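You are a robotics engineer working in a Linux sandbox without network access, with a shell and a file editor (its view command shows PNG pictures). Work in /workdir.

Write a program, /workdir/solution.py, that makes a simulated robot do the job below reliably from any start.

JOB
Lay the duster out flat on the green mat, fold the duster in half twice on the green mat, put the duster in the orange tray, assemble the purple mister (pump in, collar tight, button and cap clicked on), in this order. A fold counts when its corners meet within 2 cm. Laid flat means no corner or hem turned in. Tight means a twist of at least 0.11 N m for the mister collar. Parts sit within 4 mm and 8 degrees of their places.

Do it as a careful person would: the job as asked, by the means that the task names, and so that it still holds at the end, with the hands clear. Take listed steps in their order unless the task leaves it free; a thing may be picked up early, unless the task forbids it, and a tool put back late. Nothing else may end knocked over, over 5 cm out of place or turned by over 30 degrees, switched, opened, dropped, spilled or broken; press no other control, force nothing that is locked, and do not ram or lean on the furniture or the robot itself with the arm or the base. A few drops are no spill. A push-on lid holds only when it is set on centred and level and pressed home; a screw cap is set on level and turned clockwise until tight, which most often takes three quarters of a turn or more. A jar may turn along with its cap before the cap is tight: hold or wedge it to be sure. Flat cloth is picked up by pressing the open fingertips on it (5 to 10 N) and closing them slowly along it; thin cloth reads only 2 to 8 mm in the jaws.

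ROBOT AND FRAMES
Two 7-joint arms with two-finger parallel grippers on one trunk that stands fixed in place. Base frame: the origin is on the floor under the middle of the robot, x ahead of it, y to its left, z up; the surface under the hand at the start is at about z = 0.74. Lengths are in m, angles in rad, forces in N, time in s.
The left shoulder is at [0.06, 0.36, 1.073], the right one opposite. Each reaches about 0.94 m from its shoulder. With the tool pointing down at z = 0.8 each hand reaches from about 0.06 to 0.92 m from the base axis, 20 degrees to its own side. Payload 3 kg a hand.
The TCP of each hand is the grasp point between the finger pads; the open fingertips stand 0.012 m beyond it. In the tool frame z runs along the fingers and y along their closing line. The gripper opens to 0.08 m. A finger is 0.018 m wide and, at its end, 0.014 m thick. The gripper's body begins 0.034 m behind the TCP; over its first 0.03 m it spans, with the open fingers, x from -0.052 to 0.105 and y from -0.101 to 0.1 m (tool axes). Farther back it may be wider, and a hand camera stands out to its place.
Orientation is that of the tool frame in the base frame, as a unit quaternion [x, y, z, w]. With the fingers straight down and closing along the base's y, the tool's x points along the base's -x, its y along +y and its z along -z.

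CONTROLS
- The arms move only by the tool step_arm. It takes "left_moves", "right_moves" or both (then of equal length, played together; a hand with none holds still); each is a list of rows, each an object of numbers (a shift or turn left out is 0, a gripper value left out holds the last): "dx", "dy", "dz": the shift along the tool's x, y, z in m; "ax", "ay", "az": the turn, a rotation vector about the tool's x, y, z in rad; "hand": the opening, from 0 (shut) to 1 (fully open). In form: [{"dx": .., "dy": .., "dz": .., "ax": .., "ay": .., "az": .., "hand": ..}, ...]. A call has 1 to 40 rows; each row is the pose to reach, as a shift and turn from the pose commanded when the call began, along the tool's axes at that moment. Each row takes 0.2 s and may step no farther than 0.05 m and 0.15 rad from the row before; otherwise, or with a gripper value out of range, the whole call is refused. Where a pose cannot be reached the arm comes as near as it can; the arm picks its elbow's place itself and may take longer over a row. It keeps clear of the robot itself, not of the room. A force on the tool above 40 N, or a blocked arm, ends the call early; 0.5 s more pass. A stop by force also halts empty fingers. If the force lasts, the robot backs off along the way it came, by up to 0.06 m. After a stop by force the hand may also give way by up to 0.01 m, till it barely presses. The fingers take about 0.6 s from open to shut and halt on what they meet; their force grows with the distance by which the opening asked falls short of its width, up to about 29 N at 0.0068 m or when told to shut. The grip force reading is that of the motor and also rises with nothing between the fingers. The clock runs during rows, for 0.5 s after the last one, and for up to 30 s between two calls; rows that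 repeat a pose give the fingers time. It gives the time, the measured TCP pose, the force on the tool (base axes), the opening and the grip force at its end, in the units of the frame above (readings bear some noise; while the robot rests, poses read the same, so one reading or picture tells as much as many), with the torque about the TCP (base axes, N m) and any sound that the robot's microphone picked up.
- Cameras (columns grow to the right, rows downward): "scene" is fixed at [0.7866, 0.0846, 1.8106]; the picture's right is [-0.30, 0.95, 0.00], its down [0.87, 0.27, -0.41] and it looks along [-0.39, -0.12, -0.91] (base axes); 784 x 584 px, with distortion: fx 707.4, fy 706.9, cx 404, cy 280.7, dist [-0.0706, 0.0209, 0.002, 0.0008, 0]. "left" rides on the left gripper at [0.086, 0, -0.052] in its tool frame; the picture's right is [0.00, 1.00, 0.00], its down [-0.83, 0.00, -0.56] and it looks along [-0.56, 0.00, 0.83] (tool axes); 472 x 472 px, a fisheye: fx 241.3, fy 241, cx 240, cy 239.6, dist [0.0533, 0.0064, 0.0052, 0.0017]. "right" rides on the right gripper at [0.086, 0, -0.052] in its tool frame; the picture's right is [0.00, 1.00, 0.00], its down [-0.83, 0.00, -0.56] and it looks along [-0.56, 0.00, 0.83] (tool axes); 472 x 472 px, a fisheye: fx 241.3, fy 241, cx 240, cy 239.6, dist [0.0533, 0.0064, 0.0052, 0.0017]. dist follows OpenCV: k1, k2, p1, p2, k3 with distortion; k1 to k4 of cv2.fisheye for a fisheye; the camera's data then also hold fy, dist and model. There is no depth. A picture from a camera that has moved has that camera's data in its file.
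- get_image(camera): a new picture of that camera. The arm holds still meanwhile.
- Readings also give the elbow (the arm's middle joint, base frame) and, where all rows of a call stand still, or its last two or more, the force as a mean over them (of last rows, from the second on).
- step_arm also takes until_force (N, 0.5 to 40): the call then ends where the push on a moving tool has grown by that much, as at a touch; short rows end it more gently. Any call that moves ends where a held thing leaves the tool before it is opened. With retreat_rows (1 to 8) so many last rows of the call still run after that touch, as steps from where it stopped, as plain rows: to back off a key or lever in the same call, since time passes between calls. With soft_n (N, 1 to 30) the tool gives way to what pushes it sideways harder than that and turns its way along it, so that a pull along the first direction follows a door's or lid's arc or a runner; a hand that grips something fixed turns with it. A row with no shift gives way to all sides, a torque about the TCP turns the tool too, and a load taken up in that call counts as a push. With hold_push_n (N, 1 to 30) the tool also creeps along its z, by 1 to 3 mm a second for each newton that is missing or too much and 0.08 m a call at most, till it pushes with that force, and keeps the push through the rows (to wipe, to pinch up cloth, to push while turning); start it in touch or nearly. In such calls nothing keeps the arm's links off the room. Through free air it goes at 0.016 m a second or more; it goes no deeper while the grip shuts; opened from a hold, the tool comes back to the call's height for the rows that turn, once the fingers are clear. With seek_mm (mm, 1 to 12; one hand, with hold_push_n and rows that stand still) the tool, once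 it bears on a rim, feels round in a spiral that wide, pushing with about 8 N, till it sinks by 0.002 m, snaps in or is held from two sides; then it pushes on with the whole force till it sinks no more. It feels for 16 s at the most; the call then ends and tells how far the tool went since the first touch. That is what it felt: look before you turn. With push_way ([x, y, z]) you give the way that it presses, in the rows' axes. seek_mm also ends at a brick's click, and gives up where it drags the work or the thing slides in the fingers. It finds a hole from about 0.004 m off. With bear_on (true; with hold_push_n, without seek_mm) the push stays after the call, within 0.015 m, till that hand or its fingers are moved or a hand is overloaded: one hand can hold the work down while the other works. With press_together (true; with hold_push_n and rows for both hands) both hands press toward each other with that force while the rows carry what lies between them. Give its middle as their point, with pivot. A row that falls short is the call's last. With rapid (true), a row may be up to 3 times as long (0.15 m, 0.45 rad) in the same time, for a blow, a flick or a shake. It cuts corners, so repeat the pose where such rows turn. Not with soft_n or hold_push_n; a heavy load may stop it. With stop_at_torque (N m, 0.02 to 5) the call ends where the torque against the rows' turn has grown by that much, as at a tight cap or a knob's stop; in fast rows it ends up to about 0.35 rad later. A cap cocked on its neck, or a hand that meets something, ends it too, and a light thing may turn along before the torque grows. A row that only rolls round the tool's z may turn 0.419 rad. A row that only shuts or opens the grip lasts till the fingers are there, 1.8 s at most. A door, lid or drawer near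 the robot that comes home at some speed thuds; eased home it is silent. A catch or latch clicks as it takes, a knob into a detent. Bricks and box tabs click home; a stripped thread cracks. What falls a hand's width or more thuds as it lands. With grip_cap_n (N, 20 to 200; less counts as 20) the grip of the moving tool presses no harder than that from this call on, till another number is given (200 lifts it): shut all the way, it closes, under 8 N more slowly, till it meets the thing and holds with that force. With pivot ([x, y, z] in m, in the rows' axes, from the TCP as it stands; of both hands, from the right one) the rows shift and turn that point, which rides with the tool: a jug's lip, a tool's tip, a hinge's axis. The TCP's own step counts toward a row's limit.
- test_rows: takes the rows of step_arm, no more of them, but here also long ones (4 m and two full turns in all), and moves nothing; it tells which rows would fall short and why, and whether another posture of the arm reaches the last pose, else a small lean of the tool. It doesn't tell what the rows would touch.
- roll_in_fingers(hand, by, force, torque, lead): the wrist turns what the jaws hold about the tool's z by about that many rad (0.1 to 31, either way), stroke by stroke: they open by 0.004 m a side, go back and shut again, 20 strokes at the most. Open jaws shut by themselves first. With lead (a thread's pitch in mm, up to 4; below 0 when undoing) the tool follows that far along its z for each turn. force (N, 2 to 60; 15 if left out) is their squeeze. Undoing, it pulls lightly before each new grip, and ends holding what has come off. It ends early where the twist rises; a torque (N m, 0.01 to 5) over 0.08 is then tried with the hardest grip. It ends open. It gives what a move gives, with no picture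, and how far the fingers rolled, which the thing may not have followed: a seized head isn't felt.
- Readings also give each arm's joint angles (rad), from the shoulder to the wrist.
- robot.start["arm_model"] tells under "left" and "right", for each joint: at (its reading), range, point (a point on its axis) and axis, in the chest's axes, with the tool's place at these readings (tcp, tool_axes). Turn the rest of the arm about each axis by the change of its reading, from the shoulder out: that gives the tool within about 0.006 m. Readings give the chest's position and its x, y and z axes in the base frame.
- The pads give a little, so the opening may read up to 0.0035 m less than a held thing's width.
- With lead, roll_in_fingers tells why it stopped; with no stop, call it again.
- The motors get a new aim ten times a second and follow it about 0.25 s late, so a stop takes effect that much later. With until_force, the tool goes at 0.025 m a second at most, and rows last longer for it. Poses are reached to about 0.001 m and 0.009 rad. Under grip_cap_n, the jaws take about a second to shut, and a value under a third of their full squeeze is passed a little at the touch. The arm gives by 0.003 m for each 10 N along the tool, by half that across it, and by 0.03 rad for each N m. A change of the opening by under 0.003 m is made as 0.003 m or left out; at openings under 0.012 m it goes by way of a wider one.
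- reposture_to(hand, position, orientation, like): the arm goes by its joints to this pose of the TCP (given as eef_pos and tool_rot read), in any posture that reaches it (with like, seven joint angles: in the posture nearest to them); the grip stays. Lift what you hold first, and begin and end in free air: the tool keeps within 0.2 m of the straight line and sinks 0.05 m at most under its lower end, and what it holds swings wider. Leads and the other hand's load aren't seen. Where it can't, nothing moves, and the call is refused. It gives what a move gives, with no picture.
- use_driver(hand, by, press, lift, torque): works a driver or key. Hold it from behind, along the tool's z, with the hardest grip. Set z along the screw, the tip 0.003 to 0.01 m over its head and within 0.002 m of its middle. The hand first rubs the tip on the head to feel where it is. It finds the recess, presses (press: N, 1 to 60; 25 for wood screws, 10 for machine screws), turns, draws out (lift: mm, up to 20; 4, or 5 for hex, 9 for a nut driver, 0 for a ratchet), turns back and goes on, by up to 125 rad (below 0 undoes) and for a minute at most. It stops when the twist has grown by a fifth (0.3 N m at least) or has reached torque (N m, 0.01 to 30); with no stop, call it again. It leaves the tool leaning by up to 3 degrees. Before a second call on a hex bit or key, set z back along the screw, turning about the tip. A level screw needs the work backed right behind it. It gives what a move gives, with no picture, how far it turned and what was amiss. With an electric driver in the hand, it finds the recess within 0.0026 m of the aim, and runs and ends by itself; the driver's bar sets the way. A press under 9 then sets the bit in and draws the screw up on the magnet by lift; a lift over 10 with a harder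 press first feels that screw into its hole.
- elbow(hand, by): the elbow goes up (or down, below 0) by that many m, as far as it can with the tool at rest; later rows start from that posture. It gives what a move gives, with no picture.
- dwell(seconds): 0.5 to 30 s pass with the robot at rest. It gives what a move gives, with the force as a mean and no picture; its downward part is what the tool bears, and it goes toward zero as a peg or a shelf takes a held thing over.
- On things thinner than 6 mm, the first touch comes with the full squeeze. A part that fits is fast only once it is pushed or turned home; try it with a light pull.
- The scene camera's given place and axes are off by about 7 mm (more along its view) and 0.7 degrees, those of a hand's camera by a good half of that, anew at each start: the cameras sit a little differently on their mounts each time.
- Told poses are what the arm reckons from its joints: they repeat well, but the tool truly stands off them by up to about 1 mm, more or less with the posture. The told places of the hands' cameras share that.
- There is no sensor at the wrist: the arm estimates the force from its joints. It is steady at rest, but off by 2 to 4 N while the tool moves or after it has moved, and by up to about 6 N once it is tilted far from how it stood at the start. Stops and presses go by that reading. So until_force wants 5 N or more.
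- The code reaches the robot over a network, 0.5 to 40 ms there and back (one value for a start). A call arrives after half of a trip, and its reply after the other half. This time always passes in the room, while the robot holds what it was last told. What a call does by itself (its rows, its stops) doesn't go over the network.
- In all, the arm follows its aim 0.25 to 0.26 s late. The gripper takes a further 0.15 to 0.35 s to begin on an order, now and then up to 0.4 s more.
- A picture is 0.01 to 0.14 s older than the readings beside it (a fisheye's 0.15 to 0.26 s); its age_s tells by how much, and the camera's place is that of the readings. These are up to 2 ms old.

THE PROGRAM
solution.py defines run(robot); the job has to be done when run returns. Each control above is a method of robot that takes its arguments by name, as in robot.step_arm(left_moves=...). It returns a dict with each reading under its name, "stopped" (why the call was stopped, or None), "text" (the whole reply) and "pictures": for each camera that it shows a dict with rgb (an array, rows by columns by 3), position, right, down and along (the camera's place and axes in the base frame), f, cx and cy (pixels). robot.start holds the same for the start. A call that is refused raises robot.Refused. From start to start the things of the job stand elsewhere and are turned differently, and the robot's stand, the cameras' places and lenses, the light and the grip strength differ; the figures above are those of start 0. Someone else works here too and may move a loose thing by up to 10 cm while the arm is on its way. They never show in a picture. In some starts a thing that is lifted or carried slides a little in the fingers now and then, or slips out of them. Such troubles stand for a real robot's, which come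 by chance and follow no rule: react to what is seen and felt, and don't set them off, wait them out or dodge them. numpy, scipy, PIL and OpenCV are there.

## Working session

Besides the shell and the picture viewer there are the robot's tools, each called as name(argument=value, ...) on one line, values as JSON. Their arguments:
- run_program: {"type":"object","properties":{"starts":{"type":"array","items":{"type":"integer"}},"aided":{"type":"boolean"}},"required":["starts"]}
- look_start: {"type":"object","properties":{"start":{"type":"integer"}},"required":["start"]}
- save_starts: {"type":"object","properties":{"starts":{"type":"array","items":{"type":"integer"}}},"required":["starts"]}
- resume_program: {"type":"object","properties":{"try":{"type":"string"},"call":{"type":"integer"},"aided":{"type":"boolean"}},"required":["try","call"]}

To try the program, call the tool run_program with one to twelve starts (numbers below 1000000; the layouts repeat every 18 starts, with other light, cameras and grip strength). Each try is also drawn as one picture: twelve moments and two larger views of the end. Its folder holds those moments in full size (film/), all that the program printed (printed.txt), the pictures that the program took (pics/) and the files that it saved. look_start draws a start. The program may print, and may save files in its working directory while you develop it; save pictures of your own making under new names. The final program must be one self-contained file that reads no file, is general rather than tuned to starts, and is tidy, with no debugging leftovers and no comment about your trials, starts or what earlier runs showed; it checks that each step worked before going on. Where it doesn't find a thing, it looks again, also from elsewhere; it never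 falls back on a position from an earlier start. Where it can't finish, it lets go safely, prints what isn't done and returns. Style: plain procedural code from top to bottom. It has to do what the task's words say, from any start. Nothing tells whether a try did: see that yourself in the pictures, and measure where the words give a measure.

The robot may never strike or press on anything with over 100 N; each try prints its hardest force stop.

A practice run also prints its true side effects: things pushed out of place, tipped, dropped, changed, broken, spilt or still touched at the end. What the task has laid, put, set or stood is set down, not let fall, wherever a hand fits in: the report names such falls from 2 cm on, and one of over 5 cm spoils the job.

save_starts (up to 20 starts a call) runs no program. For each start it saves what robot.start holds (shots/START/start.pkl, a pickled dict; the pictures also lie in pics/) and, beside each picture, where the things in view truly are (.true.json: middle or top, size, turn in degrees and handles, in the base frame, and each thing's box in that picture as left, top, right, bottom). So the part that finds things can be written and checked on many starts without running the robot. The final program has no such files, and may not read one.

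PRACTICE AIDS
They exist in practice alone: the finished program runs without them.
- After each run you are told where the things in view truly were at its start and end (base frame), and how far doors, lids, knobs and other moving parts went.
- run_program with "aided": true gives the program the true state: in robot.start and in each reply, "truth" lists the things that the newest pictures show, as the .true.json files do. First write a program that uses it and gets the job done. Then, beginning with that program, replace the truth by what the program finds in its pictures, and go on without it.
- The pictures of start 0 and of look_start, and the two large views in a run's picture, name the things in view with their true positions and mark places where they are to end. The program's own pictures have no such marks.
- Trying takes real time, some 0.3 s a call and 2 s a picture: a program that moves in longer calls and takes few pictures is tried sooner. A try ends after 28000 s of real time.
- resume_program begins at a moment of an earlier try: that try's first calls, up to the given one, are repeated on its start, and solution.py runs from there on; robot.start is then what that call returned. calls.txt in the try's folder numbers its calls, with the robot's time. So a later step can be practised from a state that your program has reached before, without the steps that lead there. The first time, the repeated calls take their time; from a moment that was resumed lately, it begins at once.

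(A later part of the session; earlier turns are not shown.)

run_program(starts=[72,73,74,78,79,81,82,84,86,87,88,89], aided=true)

```text
start 72: the program ran to its end; ended at 1217 s after 872 calls; force stops 7, the hardest at 40 N; side effects: none; picture: runs/095_start72/film.png
truly, at the start (base frame, m): duster middle [0.553, 0.103, 0.759], its own corners [[0.503, 0.028, 0.744], [0.453, 0.104, 0.749], [0.626, 0.138, 0.744], [0.663, 0.053, 0.745]], 32% lying open; green mat top [0.525, 0.068, 0.743], turned 90.0 degrees; duster tray top [0.64, -0.265, 0.744], turned -94.0 degrees; mister pump middle [0.459, -0.335, 0.817], turned -90.0 degrees; mister collar middle [0.368, -0.254, 0.76], turned -96.0 degrees; spray button middle [0.353, -0.185, 0.756], turned -23.0 degrees; mister cap middle [0.404, -0.337, 0.762], turned -43.0 degrees; coriander pot middle [0.535, -0.425, 0.767], turned 90.0 degrees; salt pot middle [0.455, -0.425, 0.767], turned 90.0 degrees; cumin pot middle [0.615, -0.425, 0.767], turned 90.0 degrees; chilli pot middle [0.535, -0.507, 0.767], turned 90.0 degrees; spice spoon middle [0.686, -0.43, 0.779], turned -90.0 degrees; pepper pot middle [0.455, -0.507, 0.767], turned 90.0 degrees; turmeric pot middle [0.375, -0.425, 0.767], turned 90.0 degrees; spice spoon middle [0.686, -0.5, 0.779], turned -90.0 degrees; mister bottle middle [0.44, -0.188, 0.81], turned -90.0 degrees
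truly, at the end (base frame, m): duster middle [0.645, -0.251, 0.758], its own corners [[0.696, -0.358, 0.755], [0.62, -0.198, 0.752], [0.692, -0.355, 0.747], [0.686, -0.353, 0.745]], 20% lying open; green mat top [0.525, 0.068, 0.743], turned 90.0 degrees; duster tray top [0.64, -0.265, 0.744], turned -94.0 degrees; mister pump middle [0.441, -0.187, 0.83], turned -38.0 degrees; mister collar middle [0.441, -0.186, 0.872], turned -41.0 degrees; spray button middle [0.441, -0.187, 0.899], turned -32.0 degrees; mister cap middle [0.441, -0.186, 0.896], turned -31.0 degrees; turmeric pot middle [0.375, -0.425, 0.767], turned 90.0 degrees; mister bottle middle [0.441, -0.186, 0.81], turned -32.0 degrees; salt pot middle [0.455, -0.425, 0.767], turned 90.0 degrees; brown carton back bottom flap middle [0.396, 0.52, 0.751], turned to 0.0 degrees (shut 90.0, open 0.0); brown carton right bottom flap middle [0.4, 0.49, 0.744], turned to -0.0 degrees (shut 90.0, open 0.0); brown carton back wall middle [0.485, 0.52, 0.751], turned to 178.0 degrees (shut 90.0, open 0.0); mister board middle [0.426, -0.249, 0.786], turned -91.0 degrees; brown carton right wall middle [0.485, 0.49, 0.744], turned to 2.0 degrees (shut 90.0, open 0.0); coriander pot middle [0.535, -0.425, 0.767], turned 90.0 degrees
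truly, parts that move: brown carton back bottom flap turns from 90 (shut) to 0 (open) degrees: 0 at the start, 0 to 0 on the way, 0 at the end; brown carton right bottom flap turns from 90 (shut) to 0 (open) degrees: -0 at the start, -0 to -0 on the way, -0 at the end; brown carton back wall turns from 90 (shut) to 0 (open) degrees: 178 at the start, 178 to 178 on the way, 178 at the end; brown carton right wall turns from 90 (shut) to 0 (open) degrees: 2 at the start, 2 to 2 on the way, 2 at the end; brown carton back top flap turns from 90 (shut) to 0 (open) degrees: 0 at the start, 0 to 0 on the way, 0 at the end; brown carton right top flap turns from 90 (shut) to 0 (open) degrees: -0 at the start, -0 to -0 on the way, -0 at the end; brown carton front bottom flap turns from 90 (shut) to 0 (open) degrees: 0 at the start, 0 to 0 on the way, 0 at the end

start 73: the program ran to its end; ended at 825 s after 560 calls; force stops 12, the hardest at 40 N; side effects: none; picture: runs/095_start73/film.png
truly, at the start (base frame, m): duster middle [0.534, 0.03, 0.761], its own corners [[0.498, -0.021, 0.744], [0.454, 0.031, 0.756], [0.617, 0.066, 0.744], [0.613, 0.004, 0.744]], 23% lying open; green mat top [0.525, 0.068, 0.743], turned 90.0 degrees; duster tray top [0.664, -0.26, 0.744], turned -87.0 degrees; mister pump middle [0.459, -0.335, 0.817], turned -90.0 degrees; mister collar middle [0.392, -0.265, 0.76], turned -23.0 degrees; spray button middle [0.339, -0.205, 0.748], turned -176.0 degrees; mister cap middle [0.324, -0.273, 0.754], turned 90.0 degrees; mister bottle middle [0.44, -0.188, 0.81], turned -90.0 degrees; turmeric pot middle [0.375, -0.425, 0.767], turned 90.0 degrees; salt pot middle [0.455, -0.425, 0.767], turned 90.0 degrees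; mister board middle [0.425, -0.25, 0.786], turned -90.0 degrees; coriander pot middle [0.535, -0.425, 0.767], turned 90.0 degrees; cardamom pot middle [0.375, -0.507, 0.767], turned 90.0 degrees; pepper pot middle [0.455, -0.507, 0.767], turned 90.0 degrees; chilli pot middle [0.535, -0.507, 0.767], turned 90.0 degrees; cumin pot middle [0.615, -0.425, 0.767], turned 90.0 degrees
truly, at the end (base frame, m): duster middle [0.678, -0.253, 0.753], its own corners [[0.737, -0.324, 0.745], [0.736, -0.328, 0.745], [0.726, -0.335, 0.752], [0.722, -0.338, 0.752]], 21% lying open; green mat top [0.525, 0.068, 0.743], turned 90.0 degrees; duster tray top [0.664, -0.26, 0.744], turned -87.0 degrees; mister pump middle [0.459, -0.335, 0.817], turned -90.0 degrees; mister collar middle [0.392, -0.265, 0.76], turned -23.0 degrees; spray button middle [0.339, -0.205, 0.748], turned -176.0 degrees; mister cap middle [0.324, -0.273, 0.754], turned 90.0 degrees; turmeric pot middle [0.375, -0.425, 0.767], turned 90.0 degrees; mister bottle middle [0.44, -0.188, 0.81], turned -90.0 degrees; salt pot middle [0.455, -0.425, 0.767], turned 90.0 degrees; brown carton back bottom flap middle [0.396, 0.52, 0.751], turned to 0.0 degrees (shut 90.0, open 0.0); brown carton right bottom flap middle [0.4, 0.49, 0.744], turned to -0.0 degrees (shut 90.0, open 0.0); brown carton back wall middle [0.485, 0.52, 0.751], turned to 178.0 degrees (shut 90.0, open 0.0); mister board middle [0.425, -0.25, 0.786], turned -90.0 degrees; brown carton right wall middle [0.485, 0.49, 0.744], turned to 2.0 degrees (shut 90.0, open 0.0); coriander pot middle [0.535, -0.425, 0.767], turned 90.0 degrees
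truly, parts that move: brown carton back bottom flap turns from 90 (shut) to 0 (open) degrees: 0 at the start, 0 to 0 on the way, 0 at the end; brown carton right bottom flap turns from 90 (shut) to 0 (open) degrees: -0 at the start, -0 to -0 on the way, -0 at the end; brown carton back wall turns from 90 (shut) to 0 (open) degrees: 178 at the start, 178 to 178 on the way, 178 at the end; brown carton right wall turns from 90 (shut) to 0 (open) degrees: 2 at the start, 2 to 2 on the way, 2 at the end; brown carton back top flap turns from 90 (shut) to 0 (open) degrees: 0 at the start, 0 to 0 on the way, 0 at the end; brown carton front bottom flap turns from 90 (shut) to 0 (open) degrees: 0 at the start, 0 to 0 on the way, 0 at the end; brown carton left bottom flap turns from 90 (shut) to 0 (open) degrees: 0 at the start, 0 to 0 on the way, 0 at the end

start 74: the program ran to its end; ended at 1154 s after 800 calls; force stops 24, the hardest at 40 N; side effects: none; picture: runs/095_start74/film.png
truly, at the start (base frame, m): duster middle [0.567, 0.147, 0.767], its own corners [[0.52, 0.11, 0.744], [0.502, 0.176, 0.754], [0.664, 0.186, 0.744], [0.619, 0.108, 0.744]], 21% lying open; green mat top [0.575, 0.118, 0.743], turned 90.0 degrees; duster tray top [0.727, -0.222, 0.744], turned -92.0 degrees; mister pump middle [0.509, -0.285, 0.817], turned -90.0 degrees; mister collar middle [0.417, -0.316, 0.757], turned -159.0 degrees; spray button middle [0.37, -0.204, 0.748], turned 92.0 degrees; mister cap middle [0.373, -0.128, 0.754], turned 116.0 degrees; coriander pot middle [0.585, -0.375, 0.767], turned 90.0 degrees; cumin pot middle [0.665, -0.375, 0.767], turned 90.0 degrees; spice spoon middle [0.736, -0.38, 0.779], turned -90.0 degrees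; salt pot middle [0.505, -0.375, 0.767], turned 90.0 degrees; chilli pot middle [0.585, -0.457, 0.767], turned 90.0 degrees; mister bottle middle [0.49, -0.138, 0.81], turned -90.0 degrees; spice spoon middle [0.736, -0.45, 0.779], turned -90.0 degrees; blue tape gun middle [0.568, 0.384, 0.769], turned 0.0 degrees; pepper pot middle [0.505, -0.457, 0.767], turned 90.0 degrees
truly, at the end (base frame, m): duster middle [0.561, 0.143, 0.748], its own corners [[0.405, 0.022, 0.744], [0.458, 0.301, 0.744], [0.66, 0.26, 0.749], [0.665, 0.01, 0.757]], 71% lying open; green mat top [0.575, 0.118, 0.743], turned 90.0 degrees; duster tray top [0.727, -0.222, 0.744], turned -92.0 degrees; mister pump middle [0.509, -0.285, 0.817], turned -90.0 degrees; mister collar middle [0.417, -0.316, 0.757], turned -159.0 degrees; spray button middle [0.37, -0.204, 0.748], turned 92.0 degrees; mister cap middle [0.373, -0.128, 0.754], turned 116.0 degrees; turmeric pot middle [0.425, -0.375, 0.767], turned 90.0 degrees; brown carton back bottom flap middle [0.446, 0.57, 0.751], turned to 0.0 degrees (shut 90.0, open 0.0); mister bottle middle [0.49, -0.138, 0.81], turned -90.0 degrees; salt pot middle [0.505, -0.375, 0.767], turned 90.0 degrees; brown carton right bottom flap middle [0.45, 0.54, 0.744], turned to -0.0 degrees (shut 90.0, open 0.0); cardamom pot middle [0.425, -0.457, 0.767], turned 90.0 degrees; mister board middle [0.475, -0.2, 0.786], turned -90.0 degrees; brown carton back wall middle [0.535, 0.57, 0.751], turned to 178.0 degrees (shut 90.0, open 0.0); brown carton right wall middle [0.535, 0.54, 0.744], turned to 2.0 degrees (shut 90.0, open 0.0)
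truly, parts that move: brown carton back bottom flap turns from 90 (shut) to 0 (open) degrees: 0 at the start, 0 to 0 on the way, 0 at the end; brown carton right bottom flap turns from 90 (shut) to 0 (open) degrees: -0 at the start, -0 to -0 on the way, -0 at the end; brown carton back wall turns from 90 (shut) to 0 (open) degrees: 178 at the start, 178 to 178 on the way, 178 at the end; brown carton right wall turns from 90 (shut) to 0 (open) degrees: 2 at the start, 2 to 2 on the way, 2 at the end; brown carton front bottom flap turns from 90 (shut) to 0 (open) degrees: 0 at the start, 0 to 0 on the way, 0 at the end; brown carton left bottom flap turns from 90 (shut) to 0 (open) degrees: 0 at the start, 0 to 0 on the way, 0 at the end; brown carton back top flap turns from 90 (shut) to 0 (open) degrees: 0 at the start, 0 to 0 on the way, 0 at the end

start 78: the program ran to its end; ended at 928 s after 608 calls; force stops 20, the hardest at 40 N; side effects: none; picture: runs/095_start78/film.png
truly, at the start (base frame, m): duster middle [0.496, 0.126, 0.764], its own corners [[0.473, 0.079, 0.744], [0.434, 0.136, 0.754], [0.575, 0.151, 0.744], [0.564, 0.084, 0.745]], 19% lying open; green mat top [0.475, 0.068, 0.743], turned 90.0 degrees; duster tray top [0.622, -0.262, 0.744], turned -93.0 degrees; mister pump middle [0.409, -0.335, 0.817], turned -90.0 degrees; mister collar middle [0.35, -0.326, 0.76], turned -174.0 degrees; spray button middle [0.4, -0.274, 0.756], turned 136.0 degrees; mister cap middle [0.334, -0.216, 0.762], turned 87.0 degrees; coriander pot middle [0.485, -0.425, 0.767], turned 90.0 degrees; cumin pot middle [0.565, -0.425, 0.767], turned 90.0 degrees; spice spoon middle [0.636, -0.43, 0.779], turned -90.0 degrees;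 chilli pot middle [0.485, -0.507, 0.767], turned 90.0 degrees; spice spoon middle [0.636, -0.5, 0.779], turned -90.0 degrees; salt pot middle [0.405, -0.425, 0.767], turned 90.0 degrees; pepper pot middle [0.405, -0.507, 0.767], turned 90.0 degrees; spoon rest middle [0.635, -0.465, 0.753], turned -90.0 degrees; turmeric pot middle [0.325, -0.425, 0.767], turned 90.0 degrees
truly, at the end (base frame, m): duster middle [0.493, 0.102, 0.754], its own corners [[0.489, 0.172, 0.765], [0.333, 0.158, 0.746], [0.529, 0.205, 0.76], [0.537, -0.033, 0.75]], 41% lying open; green mat top [0.475, 0.068, 0.743], turned 90.0 degrees; duster tray top [0.622, -0.262, 0.744], turned -93.0 degrees; mister pump middle [0.409, -0.335, 0.817], turned -90.0 degrees; mister collar middle [0.35, -0.326, 0.76], turned -174.0 degrees; spray button middle [0.4, -0.274, 0.756], turned 136.0 degrees; mister cap middle [0.334, -0.216, 0.762], turned 87.0 degrees; mister bottle middle [0.39, -0.188, 0.81], turned -90.0 degrees; salt pot middle [0.405, -0.425, 0.767], turned 90.0 degrees; turmeric pot middle [0.325, -0.425, 0.767], turned 90.0 degrees; coriander pot middle [0.485, -0.425, 0.767], turned 90.0 degrees; brown carton back wall middle [0.435, 0.52, 0.751], turned to 178.0 degrees (shut 90.0, open 0.0); brown carton back bottom flap middle [0.346, 0.52, 0.751], turned to 0.0 degrees (shut 90.0, open 0.0); brown carton right wall middle [0.435, 0.49, 0.744], turned to 2.0 degrees (shut 90.0, open 0.0); brown carton right bottom flap middle [0.35, 0.49, 0.744], turned to -0.0 degrees (shut 90.0, open 0.0); mister board middle [0.375, -0.25, 0.786], turned -90.0 degrees
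truly, parts that move: brown carton back wall turns from 90 (shut) to 0 (open) degrees: 178 at the start, 178 to 178 on the way, 178 at the end; brown carton back bottom flap turns from 90 (shut) to 0 (open) degrees: 0 at the start, 0 to 0 on the way, 0 at the end; brown carton right wall turns from 90 (shut) to 0 (open) degrees: 2 at the start, 2 to 2 on the way, 2 at the end; brown carton right bottom flap turns from 90 (shut) to 0 (open) degrees: -0 at the start, -0 to -0 on the way, -0 at the end; brown carton back top flap turns from 90 (shut) to 0 (open) degrees: 0 at the start, 0 to 0 on the way, 0 at the end; brown carton front bottom flap turns from 90 (shut) to 0 (open) degrees: 0 at the start, 0 to 0 on the way, 0 at the end

start 79: the program ran to its end; ended at 1008 s after 679 calls; force stops 11, the hardest at 40 N; side effects: none; picture: runs/095_start79/film.png
truly, at the start (base frame, m): duster middle [0.544, 0.169, 0.76], its own corners [[0.49, 0.158, 0.746], [0.475, 0.221, 0.771], [0.642, 0.183, 0.744], [0.598, 0.096, 0.745]], 26% lying open; green mat top [0.525, 0.218, 0.743], turned 90.0 degrees; duster tray top [0.679, -0.107, 0.744], turned -81.0 degrees; mister pump middle [0.459, -0.185, 0.817], turned -90.0 degrees; mister collar middle [0.441, -0.114, 0.76], turned -69.0 degrees; spray button middle [0.326, -0.041, 0.748], turned -82.0 degrees; mister cap middle [0.494, -0.114, 0.762], turned -152.0 degrees; spice spoon middle [0.686, -0.28, 0.779], turned -90.0 degrees; cumin pot middle [0.615, -0.275, 0.767], turned 90.0 degrees; mister bottle middle [0.44, -0.038, 0.81], turned -90.0 degrees; coriander pot middle [0.535, -0.275, 0.767], turned 90.0 degrees; orange tray middle [0.679, -0.107, 0.757], turned -81.0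 degrees; blue tape gun middle [0.518, 0.484, 0.769], turned 0.0 degrees; spice spoon middle [0.686, -0.35, 0.779], turned -90.0 degrees; salt pot middle [0.455, -0.275, 0.767], turned 90.0 degrees; chilli pot middle [0.535, -0.357, 0.767], turned 90.0 degrees
truly, at the end (base frame, m): duster middle [0.686, -0.1, 0.75], its own corners [[0.744, -0.171, 0.749], [0.752, -0.175, 0.754], [0.761, -0.17, 0.747], [0.744, -0.171, 0.745]], 26% lying open; green mat top [0.525, 0.218, 0.743], turned 90.0 degrees; duster tray top [0.679, -0.107, 0.744], turned -81.0 degrees; mister pump middle [0.459, -0.185, 0.817], turned -90.0 degrees; mister collar middle [0.441, -0.114, 0.76], turned -69.0 degrees; spray button middle [0.326, -0.041, 0.748], turned -82.0 degrees; mister cap middle [0.494, -0.114, 0.762], turned -152.0 degrees; turmeric pot middle [0.375, -0.275, 0.767], turned 90.0 degrees; mister bottle middle [0.44, -0.038, 0.81], turned -90.0 degrees; salt pot middle [0.455, -0.275, 0.767], turned 90.0 degrees; brown carton back bottom flap middle [0.396, 0.67, 0.751], turned to 0.0 degrees (shut 90.0, open 0.0); brown carton right bottom flap middle [0.4, 0.64, 0.744], turned to -0.0 degrees (shut 90.0, open 0.0); brown carton back wall middle [0.485, 0.67, 0.751], turned to 178.0 degrees (shut 90.0, open 0.0); mister board middle [0.425, -0.1, 0.786], turned -90.0 degrees; brown carton right wall middle [0.485, 0.64, 0.744], turned to 2.0 degrees (shut 90.0, open 0.0); coriander pot middle [0.535, -0.275, 0.767], turned 90.0 degrees
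truly, parts that move: brown carton back bottom flap turns from 90 (shut) to 0 (open) degrees: 0 at the start, 0 to 0 on the way, 0 at the end; brown carton right bottom flap turns from 90 (shut) to 0 (open) degrees: -0 at the start, -0 to -0 on the way, -0 at the end; brown carton back wall turns from 90 (shut) to 0 (open) degrees: 178 at the start, 178 to 178 on the way, 178 at the end; brown carton right wall turns from 90 (shut) to 0 (open) degrees: 2 at the start, 2 to 2 on the way, 2 at the end; brown carton back top flap turns from 90 (shut) to 0 (open) degrees: 0 at the start, 0 to 0 on the way, 0 at the end; brown carton right top flap turns from 90 (shut) to 0 (open) degrees: -0 at the start, -0 to -0 on the way, -0 at the end; brown carton front bottom flap turns from 90 (shut) to 0 (open) degrees: 0 at the start, 0 to 0 on the way, 0 at the end

start 81: the program ran to its end; ended at 1204 s after 773 calls; force stops 4, the hardest at 40 N; side effects: none; picture: runs/095_start81/film.png
truly, at the start (base frame, m): duster middle [0.632, 0.084, 0.76], its own corners [[0.596, 0.027, 0.744], [0.551, 0.072, 0.774], [0.686, 0.109, 0.744], [0.741, 0.04, 0.744]], 24% lying open; green mat top [0.625, 0.118, 0.743], turned 90.0 degrees; duster tray top [0.765, -0.209, 0.744], turned -81.0 degrees; mister pump middle [0.559, -0.285, 0.817], turned -90.0 degrees; mister collar middle [0.422, -0.099, 0.752], turned 136.0 degrees; spray button middle [0.459, -0.221, 0.756], turned 178.0 degrees; mister cap middle [0.508, -0.305, 0.762], turned -110.0 degrees; mister bottle middle [0.54, -0.138, 0.81], turned -90.0 degrees; salt pot middle [0.555, -0.375, 0.767], turned 90.0 degrees; coriander pot middle [0.635, -0.375, 0.767], turned 90.0 degrees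; turmeric pot middle [0.475, -0.375, 0.767], turned 90.0 degrees; mister board middle [0.525, -0.2, 0.786], turned -90.0 degrees; pepper pot middle [0.555, -0.457, 0.767], turned 90.0 degrees; cumin pot middle [0.715, -0.375, 0.767], turned 90.0 degrees; chilli pot middle [0.635, -0.457, 0.767], turned 90.0 degrees; cardamom pot middle [0.475, -0.457, 0.767], turned 90.0 degrees
truly, at the end (base frame, m): duster middle [0.6, 0.136, 0.762], its own corners [[0.642, 0.149, 0.744], [0.657, 0.156, 0.792], [0.527, 0.077, 0.752], [0.665, 0.165, 0.758]], 21% lying open; green mat top [0.625, 0.118, 0.743], turned 90.0 degrees; duster tray top [0.765, -0.209, 0.744], turned -81.0 degrees; mister pump middle [0.559, -0.285, 0.817], turned -90.0 degrees; mister collar middle [0.422, -0.099, 0.752], turned 136.0 degrees; spray button middle [0.459, -0.221, 0.756], turned 178.0 degrees; mister cap middle [0.508, -0.305, 0.762], turned -110.0 degrees; turmeric pot middle [0.475, -0.375, 0.767], turned 90.0 degrees; brown carton back bottom flap middle [0.496, 0.57, 0.751], turned to 0.0 degrees (shut 90.0, open 0.0); brown carton right bottom flap middle [0.5, 0.54, 0.744], turned to -0.0 degrees (shut 90.0, open 0.0); mister bottle middle [0.54, -0.138, 0.81], turned -90.0 degrees; salt pot middle [0.555, -0.375, 0.767], turned 90.0 degrees; cardamom pot middle [0.475, -0.457, 0.767], turned 90.0 degrees; mister board middle [0.525, -0.2, 0.786], turned -90.0 degrees; brown carton back wall middle [0.585, 0.57, 0.751], turned to 178.0 degrees (shut 90.0, open 0.0); brown carton right wall middle [0.585, 0.54, 0.744], turned to 2.0 degrees (shut 90.0, open 0.0)
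truly, parts that move: brown carton back bottom flap turns from 90 (shut) to 0 (open) degrees: 0 at the start, 0 to 0 on the way, 0 at the end; brown carton right bottom flap turns from 90 (shut) to 0 (open) degrees: -0 at the start, -0 to -0 on the way, -0 at the end; brown carton back wall turns from 90 (shut) to 0 (open) degrees: 178 at the start, 178 to 178 on the way, 178 at the end; brown carton right wall turns from 90 (shut) to 0 (open) degrees: 2 at the start, 2 to 2 on the way, 2 at the end; brown carton front bottom flap turns from 90 (shut) to 0 (open) degrees: 0 at the start, 0 to 0 on the way, 0 at the end; brown carton left bottom flap turns from 90 (shut) to 0 (open) degrees: 0 at the start, 0 to 0 on the way, 0 at the end; brown carton back top flap turns from 90 (shut) to 0 (open) degrees: 0 at the start, 0 to 0 on the way, 0 at the end

start 82: the program ran to its end; ended at 894 s after 639 calls; force stops 1, the hardest at 40 N; side effects: none; picture: runs/095_start82/film.png
truly, at the start (base frame, m): duster middle [0.635, 0.169, 0.762], its own corners [[0.618, 0.105, 0.744], [0.552, 0.165, 0.764], [0.706, 0.226, 0.744], [0.696, 0.092, 0.744]], 24% lying open; green mat top [0.625, 0.168, 0.743], turned 90.0 degrees; duster tray top [0.742, -0.176, 0.744], turned -91.0 degrees; mister pump middle [0.559, -0.235, 0.817], turned -90.0 degrees; mister collar middle [0.459, -0.232, 0.76], turned 168.0 degrees; spray button middle [0.49, -0.187, 0.756], turned 165.0 degrees; mister cap middle [0.458, -0.07, 0.762], turned -25.0 degrees; mister bottle middle [0.54, -0.088, 0.81], turned -90.0 degrees; mister board middle [0.525, -0.15, 0.786], turned -90.0 degrees; turmeric pot middle [0.475, -0.325, 0.767], turned 90.0 degrees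; salt pot middle [0.555, -0.325, 0.767], turned 90.0 degrees; coriander pot middle [0.635, -0.325, 0.767], turned 90.0 degrees; blue tape gun middle [0.619, 0.433, 0.769], turned 0.0 degrees; cardamom pot middle [0.475, -0.407, 0.767], turned 90.0 degrees; pepper pot middle [0.555, -0.407, 0.767], turned 90.0 degrees; cumin pot middle [0.715, -0.325, 0.767], turned 90.0 degrees
truly, at the end (base frame, m): duster middle [0.761, -0.171, 0.755], its own corners [[0.799, -0.263, 0.753], [0.79, -0.25, 0.745], [0.8, -0.251, 0.745], [0.802, -0.26, 0.746]], 21% lying open; green mat top [0.625, 0.168, 0.743], turned 90.0 degrees; duster tray top [0.742, -0.176, 0.744], turned -91.0 degrees; mister pump middle [0.541, -0.088, 0.83], turned 18.0 degrees; mister collar middle [0.542, -0.088, 0.872], turned -98.0 degrees; spray button middle [0.541, -0.088, 0.899], turned 172.0 degrees; mister cap middle [0.542, -0.088, 0.896], turned 26.0 degrees; turmeric pot middle [0.475, -0.325, 0.767], turned 90.0 degrees; brown carton back bottom flap middle [0.496, 0.62, 0.751], turned to 0.0 degrees (shut 90.0, open 0.0); brown carton right bottom flap middle [0.5, 0.59, 0.744], turned to -0.0 degrees (shut 90.0, open 0.0); mister bottle middle [0.542, -0.088, 0.81], turned 18.0 degrees; salt pot middle [0.555, -0.325, 0.767], turned 90.0 degrees; cardamom pot middle [0.475, -0.407, 0.767], turned 90.0 degrees; mister board middle [0.525, -0.15, 0.786], turned -90.0 degrees; brown carton back wall middle [0.585, 0.62, 0.751], turned to 178.0 degrees (shut 90.0, open 0.0); pepper pot middle [0.555, -0.407, 0.767], turned 90.0 degrees
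truly, parts that move: brown carton back bottom flap turns from 90 (shut) to 0 (open) degrees: 0 at the start, 0 to 0 on the way, 0 at the end; brown carton right bottom flap turns from 90 (shut) to 0 (open) degrees: -0 at the start, -0 to -0 on the way, -0 at the end; brown carton back wall turns from 90 (shut) to 0 (open) degrees: 178 at the start, 178 to 178 on the way, 178 at the end; brown carton right wall turns from 90 (shut) to 0 (open) degrees: 2 at the start, 2 to 2 on the way, 2 at the end; brown carton front bottom flap turns from 90 (shut) to 0 (open) degrees: 0 at the start, 0 to 0 on the way, 0 at the end; brown carton left bottom flap turns from 90 (shut) to 0 (open) degrees: 0 at the start, 0 to 0 on the way, 0 at the end; brown carton back top flap turns from 90 (shut) to 0 (open) degrees: 0 at the start, 0 to 0 on the way, 0 at the end; brown carton left wall turns from 90 (shut) to 0 (open) degrees: 2 at the start, 2 to 2 on the way, 2 at the end

start 84: the program ran to its end; ended at 987 s after 647 calls; force stops 29, the hardest at 40 N; side effects: none; picture: runs/095_start84/film.png
truly, at the start (base frame, m): duster middle [0.616, 0.135, 0.764], its own corners [[0.568, 0.105, 0.744], [0.543, 0.168, 0.765], [0.715, 0.168, 0.744], [0.653, 0.084, 0.744]], 23% lying open; green mat top [0.575, 0.168, 0.743], turned 90.0 degrees; duster tray top [0.755, -0.164, 0.744], turned -93.0 degrees; mister pump middle [0.509, -0.235, 0.817], turned -90.0 degrees; mister collar middle [0.373, -0.257, 0.752], turned 34.0 degrees; spray button middle [0.427, -0.267, 0.748], turned 54.0 degrees; mister cap middle [0.516, -0.164, 0.762], turned 81.0 degrees; salt pot middle [0.505, -0.325, 0.767], turned 90.0 degrees; mister bottle middle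 [0.49, -0.088, 0.81], turned -90.0 degrees; turmeric pot middle [0.425, -0.325, 0.767], turned 90.0 degrees; coriander pot middle [0.585, -0.325, 0.767], turned 90.0 degrees; pepper pot middle [0.505, -0.407, 0.767], turned 90.0 degrees; mister board middle [0.475, -0.15, 0.786], turned -90.0 degrees; cardamom pot middle [0.425, -0.407, 0.767], turned 90.0 degrees; blue tape gun middle [0.569, 0.433, 0.769], turned 0.0 degrees; chilli pot middle [0.585, -0.407, 0.767], turned 90.0 degrees
truly, at the end (base frame, m): duster middle [0.577, 0.19, 0.748], its own corners [[0.487, 0.041, 0.744], [0.449, 0.33, 0.75], [0.652, 0.341, 0.744], [0.651, 0.056, 0.759]], 69% lying open; green mat top [0.575, 0.168, 0.743], turned 90.0 degrees; duster tray top [0.755, -0.164, 0.744], turned -93.0 degrees; mister pump middle [0.509, -0.235, 0.817], turned -90.0 degrees; mister collar middle [0.373, -0.257, 0.752], turned 34.0 degrees; spray button middle [0.427, -0.267, 0.748], turned 54.0 degrees; mister cap middle [0.516, -0.164, 0.762], turned 81.0 degrees; turmeric pot middle [0.425, -0.325, 0.767], turned 90.0 degrees; brown carton back bottom flap middle [0.446, 0.62, 0.751], turned to 0.0 degrees (shut 90.0, open 0.0); mister bottle middle [0.49, -0.088, 0.81], turned -90.0 degrees; salt pot middle [0.505, -0.325, 0.767], turned 90.0 degrees; brown carton right bottom flap middle [0.45, 0.59, 0.744], turned to -0.0 degrees (shut 90.0, open 0.0); cardamom pot middle [0.425, -0.407, 0.767], turned 90.0 degrees; mister board middle [0.475, -0.15, 0.786], turned -90.0 degrees; brown carton back wall middle [0.535, 0.62, 0.751], turned to 178.0 degrees (shut 90.0, open 0.0); brown carton right wall middle [0.535, 0.59, 0.744], turned to 2.0 degrees (shut 90.0, open 0.0)
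truly, parts that move: brown carton back bottom flap turns from 90 (shut) to 0 (open) degrees: 0 at the start, 0 to 0 on the way, 0 at the end; brown carton right bottom flap turns from 90 (shut) to 0 (open) degrees: -0 at the start, -0 to -0 on the way, -0 at the end; brown carton back wall turns from 90 (shut) to 0 (open) degrees: 178 at the start, 178 to 178 on the way, 178 at the end; brown carton right wall turns from 90 (shut) to 0 (open) degrees: 2 at the start, 2 to 2 on the way, 2 at the end; brown carton front bottom flap turns from 90 (shut) to 0 (open) degrees: 0 at the start, 0 to 0 on the way, 0 at the end; brown carton left bottom flap turns from 90 (shut) to 0 (open) degrees: 0 at the start, 0 to 0 on the way, 0 at the end; brown carton back top flap turns from 90 (shut) to 0 (open) degrees: 0 at the start, 0 to 0 on the way, 0 at the end

start 86: the program ran to its end; ended at 1064 s after 698 calls; force stops 2, the hardest at 40 N; side effects: none; picture: runs/095_start86/film.png
truly, at the start (base frame, m): duster middle [0.725, 0.136, 0.764], its own corners [[0.666, 0.111, 0.747], [0.678, 0.19, 0.758], [0.837, 0.152, 0.744], [0.772, 0.101, 0.745]], 22% lying open; green mat top [0.675, 0.118, 0.743], turned 90.0 degrees; duster tray top [0.789, -0.217, 0.744], turned -90.0 degrees; mister pump middle [0.609, -0.285, 0.817], turned -90.0 degrees; mister collar middle [0.458, -0.26, 0.752], turned -27.0 degrees; spray button middle [0.569, -0.3, 0.756], turned -96.0 degrees; mister cap middle [0.53, -0.181, 0.762], turned -118.0 degrees; mister bottle middle [0.59, -0.138, 0.81], turned -90.0 degrees; turmeric pot middle [0.525, -0.375, 0.767], turned 90.0 degrees; mister board middle [0.575, -0.2, 0.786], turned -90.0 degrees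; salt pot middle [0.605, -0.375, 0.767], turned 90.0 degrees; coriander pot middle [0.685, -0.375, 0.767], turned 90.0 degrees; cardamom pot middle [0.525, -0.457, 0.767], turned 90.0 degrees; pepper pot middle [0.605, -0.457, 0.767], turned 90.0 degrees; blue tape gun middle [0.669, 0.383, 0.769], turned 0.0 degrees; chilli pot middle [0.685, -0.457, 0.767], turned 90.0 degrees
truly, at the end (base frame, m): duster middle [0.683, 0.135, 0.746], its own corners [[0.805, -0.02, 0.751], [0.846, 0.262, 0.747], [0.555, 0.297, 0.748], [0.522, 0.009, 0.744]], 96% lying open; green mat top [0.675, 0.118, 0.743], turned 90.0 degrees; duster tray top [0.789, -0.217, 0.744], turned -90.0 degrees; mister pump middle [0.609, -0.285, 0.817], turned -90.0 degrees; mister collar middle [0.458, -0.26, 0.752], turned -27.0 degrees; spray button middle [0.569, -0.3, 0.756], turned -96.0 degrees; mister cap middle [0.53, -0.181, 0.762], turned -118.0 degrees; turmeric pot middle [0.525, -0.375, 0.767], turned 90.0 degrees; brown carton back bottom flap middle [0.546, 0.57, 0.751], turned to 0.0 degrees (shut 90.0, open 0.0); brown carton right bottom flap middle [0.55, 0.54, 0.744], turned to -0.0 degrees (shut 90.0, open 0.0); cardamom pot middle [0.525, -0.457, 0.767], turned 90.0 degrees; mister bottle middle [0.59, -0.138, 0.81], turned -90.0 degrees; salt pot middle [0.605, -0.375, 0.767], turned 90.0 degrees; mister board middle [0.575, -0.2, 0.786], turned -90.0 degrees; pepper pot middle [0.605, -0.457, 0.767], turned 90.0 degrees; brown carton back wall middle [0.635, 0.57, 0.751], turned to 178.0 degrees (shut 90.0, open 0.0)
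truly, parts that move: brown carton back bottom flap turns from 90 (shut) to 0 (open) degrees: 0 at the start, 0 to 0 on the way, 0 at the end; brown carton right bottom flap turns from 90 (shut) to 0 (open) degrees: -0 at the start, -0 to -0 on the way, -0 at the end; brown carton back wall turns from 90 (shut) to 0 (open) degrees: 178 at the start, 178 to 178 on the way, 178 at the end; brown carton right wall turns from 90 (shut) to 0 (open) degrees: 2 at the start, 2 to 2 on the way, 2 at the end; brown carton front bottom flap turns from 90 (shut) to 0 (open) degrees: 0 at the start, 0 to 0 on the way, 0 at the end; brown carton left bottom flap turns from 90 (shut) to 0 (open) degrees: 0 at the start, 0 to 0 on the way, 0 at the end; brown carton right top flap turns from 90 (shut) to 0 (open) degrees: -0 at the start, -0 to -0 on the way, -0 at the end; brown carton back top flap turns from 90 (shut) to 0 (open) degrees: 0 at the start, 0 to 0 on the way, 0 at the end

start 87: the program ran to its end; ended at 969 s after 634 calls; force stops 1, the hardest at 40 N; side effects: none; picture: runs/095_start87/film.png
truly, at the start (base frame, m): duster middle [0.579, -0.021, 0.759], its own corners [[0.546, -0.074, 0.744], [0.495, -0.019, 0.761], [0.651, 0.032, 0.744], [0.644, -0.108, 0.744]], 25% lying open; green mat top [0.575, 0.018, 0.743], turned 90.0 degrees; duster tray top [0.685, -0.3, 0.744], turned -90.0 degrees; mister pump middle [0.509, -0.385, 0.817], turned -90.0 degrees; mister collar middle [0.417, -0.22, 0.76], turned 165.0 degrees; spray button middle [0.57, -0.351, 0.748], turned 91.0 degrees; mister cap middle [0.388, -0.427, 0.755], turned -100.0 degrees; mister bottle middle [0.49, -0.238, 0.81], turned -90.0 degrees; mister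 board middle [0.475, -0.3, 0.786], turned -90.0 degrees; turmeric pot middle [0.425, -0.475, 0.767], turned 90.0 degrees; salt pot middle [0.505, -0.475, 0.767], turned 90.0 degrees; coriander pot middle [0.585, -0.475, 0.767], turned 90.0 degrees; cardamom pot middle [0.425, -0.557, 0.767], turned 90.0 degrees; blue tape gun middle [0.569, 0.283, 0.769], turned 0.0 degrees; pepper pot middle [0.505, -0.557, 0.767], turned 90.0 degrees
truly, at the end (base frame, m): duster middle [0.697, -0.3, 0.754], its own corners [[0.753, -0.381, 0.749], [0.752, -0.381, 0.761], [0.74, -0.382, 0.745], [0.744, -0.369, 0.75]], 21% lying open; green mat top [0.575, 0.018, 0.743], turned 90.0 degrees; duster tray top [0.685, -0.3, 0.744], turned -90.0 degrees; mister pump middle [0.509, -0.385, 0.817], turned -90.0 degrees; mister collar middle [0.417, -0.22, 0.76], turned 165.0 degrees; spray button middle [0.57, -0.351, 0.748], turned 91.0 degrees; mister cap middle [0.388, -0.427, 0.755], turned -100.0 degrees; turmeric pot middle [0.425, -0.475, 0.767], turned 90.0 degrees; mister bottle middle [0.49, -0.238, 0.81], turned -90.0 degrees; brown carton back bottom flap middle [0.446, 0.47, 0.751], turned to 0.0 degrees (shut 90.0, open 0.0); salt pot middle [0.505, -0.475, 0.767], turned 90.0 degrees; brown carton right bottom flap middle [0.45, 0.44, 0.744], turned to -0.0 degrees (shut 90.0, open 0.0); cardamom pot middle [0.425, -0.557, 0.767], turned 90.0 degrees; mister board middle [0.475, -0.3, 0.786], turned -90.0 degrees; brown carton back wall middle [0.535, 0.47, 0.751], turned to 178.0 degrees (shut 90.0, open 0.0); brown carton right wall middle [0.535, 0.44, 0.744], turned to 2.0 degrees (shut 90.0, open 0.0)
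truly, parts that move: brown carton back bottom flap turns from 90 (shut) to 0 (open) degrees: 0 at the start, 0 to 0 on the way, 0 at the end; brown carton right bottom flap turns from 90 (shut) to 0 (open) degrees: -0 at the start, -0 to -0 on the way, -0 at the end; brown carton back wall turns from 90 (shut) to 0 (open) degrees: 178 at the start, 178 to 178 on the way, 178 at the end; brown carton right wall turns from 90 (shut) to 0 (open) degrees: 2 at the start, 2 to 2 on the way, 2 at the end; brown carton front bottom flap turns from 90 (shut) to 0 (open) degrees: 0 at the start, 0 to 0 on the way, 0 at the end; brown carton left bottom flap turns from 90 (shut) to 0 (open) degrees: 0 at the start, 0 to 0 on the way, 0 at the end; brown carton back top flap turns from 90 (shut) to 0 (open) degrees: 0 at the start, 0 to 0 on the way, 0 at the end; brown carton right top flap turns from 90 (shut) to 0 (open) degrees: -0 at the start, -0 to -0 on the way, -0 at the end

start 88: the program ran to its end; ended at 1116 s after 744 calls; force stops 29, the hardest at 40 N; side effects: none; picture: runs/095_start88/film.png
truly, at the start (base frame, m): duster middle [0.579, 0.065, 0.761], its own corners [[0.538, 0.029, 0.744], [0.507, 0.091, 0.759], [0.672, 0.127, 0.747], [0.667, 0.026, 0.744]], 26% lying open; green mat top [0.525, 0.118, 0.743], turned 90.0 degrees; duster tray top [0.657, -0.214, 0.744], turned -86.0 degrees; mister pump middle [0.459, -0.285, 0.817], turned -90.0 degrees; mister collar middle [0.359, -0.169, 0.76], turned -74.0 degrees; spray button middle [0.411, -0.23, 0.756], turned -62.0 degrees; mister cap middle [0.355, -0.332, 0.755], turned -98.0 degrees; spice spoon middle [0.686, -0.38, 0.779], turned -90.0 degrees; cumin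 pot middle [0.615, -0.375, 0.767], turned 90.0 degrees; coriander pot middle [0.535, -0.375, 0.767], turned 90.0 degrees; orange tray middle [0.657, -0.214, 0.757], turned -86.0 degrees; mister bottle middle [0.44, -0.138, 0.81], turned -90.0 degrees; spice spoon middle [0.686, -0.45, 0.779], turned -90.0 degrees; salt pot middle [0.455, -0.375, 0.767], turned 90.0 degrees; chilli pot middle [0.535, -0.457, 0.767], turned 90.0 degrees; spoon rest middle [0.685, -0.415, 0.753], turned -90.0 degrees
truly, at the end (base frame, m): duster middle [0.67, -0.207, 0.751], its own corners [[0.735, -0.286, 0.752], [0.723, -0.286, 0.745], [0.724, -0.272, 0.749], [0.734, -0.268, 0.745]], 25% lying open; green mat top [0.525, 0.118, 0.743], turned 90.0 degrees; duster tray top [0.657, -0.214, 0.744], turned -86.0 degrees; mister pump middle [0.459, -0.285, 0.817], turned -90.0 degrees; mister collar middle [0.359, -0.169, 0.76], turned -74.0 degrees; spray button middle [0.411, -0.23, 0.756], turned -62.0 degrees; mister cap middle [0.355, -0.332, 0.755], turned -98.0 degrees; turmeric pot middle [0.375, -0.375, 0.767], turned 90.0 degrees; mister bottle middle [0.44, -0.138, 0.81], turned -90.0 degrees; salt pot middle [0.455, -0.375, 0.767], turned 90.0 degrees; brown carton back bottom flap middle [0.396, 0.57, 0.751], turned to 0.0 degrees (shut 90.0, open 0.0); brown carton right bottom flap middle [0.4, 0.54, 0.744], turned to -0.0 degrees (shut 90.0, open 0.0); brown carton back wall middle [0.485, 0.57, 0.751], turned to 178.0 degrees (shut 90.0, open 0.0); mister board middle [0.425, -0.2, 0.786], turned -90.0 degrees; brown carton right wall middle [0.485, 0.54, 0.744], turned to 2.0 degrees (shut 90.0, open 0.0); coriander pot middle [0.535, -0.375, 0.767], turned 90.0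 degrees
truly, parts that move: brown carton back bottom flap turns from 90 (shut) to 0 (open) degrees: 0 at the start, 0 to 0 on the way, 0 at the end; brown carton right bottom flap turns from 90 (shut) to 0 (open) degrees: -0 at the start, -0 to -0 on the way, -0 at the end; brown carton back wall turns from 90 (shut) to 0 (open) degrees: 178 at the start, 178 to 178 on the way, 178 at the end; brown carton right wall turns from 90 (shut) to 0 (open) degrees: 2 at the start, 2 to 2 on the way, 2 at the end; brown carton back top flap turns from 90 (shut) to 0 (open) degrees: 0 at the start, 0 to 0 on the way, 0 at the end; brown carton front bottom flap turns from 90 (shut) to 0 (open) degrees: 0 at the start, 0 to 0 on the way, 0 at the end; brown carton left bottom flap turns from 90 (shut) to 0 (open) degrees: 0 at the start, 0 to 0 on the way, 0 at the end

start 89: the program ran to its end; ended at 882 s after 572 calls; force stops 0; side effects: none; picture: runs/095_start89/film.png
truly, at the start (base frame, m): duster middle [0.712, 0.16, 0.763], its own corners [[0.653, 0.123, 0.744], [0.639, 0.204, 0.752], [0.807, 0.166, 0.744], [0.764, 0.104, 0.744]], 25% lying open; green mat top [0.675, 0.168, 0.743], turned 90.0 degrees; duster tray top [0.814, -0.162, 0.744], turned -84.0 degrees; mister pump middle [0.609, -0.235, 0.817], turned -90.0 degrees; mister collar middle [0.52, -0.088, 0.76], turned 137.0 degrees; spray button middle [0.464, -0.234, 0.748], turned 146.0 degrees; mister cap middle [0.551, -0.206, 0.762], turned -91.0 degrees; turmeric pot middle [0.525, -0.325, 0.767], turned 90.0 degrees; mister bottle middle [0.59, -0.088, 0.81], turned -90.0 degrees; salt pot middle [0.605, -0.325, 0.767], turned 90.0 degrees; cardamom pot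 middle [0.525, -0.407, 0.767], turned 90.0 degrees; mister board middle [0.575, -0.15, 0.786], turned -90.0 degrees; pepper pot middle [0.605, -0.407, 0.767], turned 90.0 degrees; coriander pot middle [0.685, -0.325, 0.767], turned 90.0 degrees; chilli pot middle [0.685, -0.407, 0.767], turned 90.0 degrees; blue tape gun middle [0.668, 0.434, 0.769], turned 0.0 degrees
truly, at the end (base frame, m): duster middle [0.641, 0.131, 0.767], its own corners [[0.654, 0.157, 0.744], [0.642, 0.099, 0.779], [0.642, 0.195, 0.768], [0.608, 0.16, 0.744]], 15% lying open; green mat top [0.675, 0.168, 0.743], turned 90.0 degrees; duster tray top [0.814, -0.162, 0.744], turned -84.0 degrees; mister pump middle [0.609, -0.235, 0.817], turned -90.0 degrees; mister collar middle [0.52, -0.088, 0.76], turned 137.0 degrees; spray button middle [0.464, -0.234, 0.748], turned 146.0 degrees; mister cap middle [0.551, -0.206, 0.762], turned -91.0 degrees; turmeric pot middle [0.525, -0.325, 0.767], turned 90.0 degrees; brown carton back bottom flap middle [0.546, 0.62, 0.751], turned to 0.0 degrees (shut 90.0, open 0.0); brown carton right bottom flap middle [0.55, 0.59, 0.744], turned to -0.0 degrees (shut 90.0, open 0.0); cardamom pot middle [0.525, -0.407, 0.767], turned 90.0 degrees; mister bottle middle [0.59, -0.088, 0.81], turned -90.0 degrees; salt pot middle [0.605, -0.325, 0.767], turned 90.0 degrees; mister board middle [0.575, -0.15, 0.786], turned -90.0 degrees; pepper pot middle [0.605, -0.407, 0.767], turned 90.0 degrees; brown carton back wall middle [0.635, 0.62, 0.751], turned to 178.0 degrees (shut 90.0, open 0.0)
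truly, parts that move: brown carton back bottom flap turns from 90 (shut) to 0 (open) degrees: 0 at the start, 0 to 0 on the way, 0 at the end; brown carton right bottom flap turns from 90 (shut) to 0 (open) degrees: -0 at the start, -0 to -0 on the way, -0 at the end; brown carton back wall turns from 90 (shut) to 0 (open) degrees: 178 at the start, 178 to 178 on the way, 178 at the end; brown carton right wall turns from 90 (shut) to 0 (open) degrees: 2 at the start, 2 to 2 on the way, 2 at the end; brown carton front bottom flap turns from 90 (shut) to 0 (open) degrees: 0 at the start, 0 to 0 on the way, 0 at the end; brown carton left bottom flap turns from 90 (shut) to 0 (open) degrees: 0 at the start, 0 to 0 on the way, 0 at the end; brown carton right top flap turns from 90 (shut) to 0 (open) degrees: -0 at the start, -0 to -0 on the way, -0 at the end; brown carton back top flap turns from 90 (shut) to 0 (open) degrees: 0 at the start, 0 to 0 on the way, 0 at the end
```

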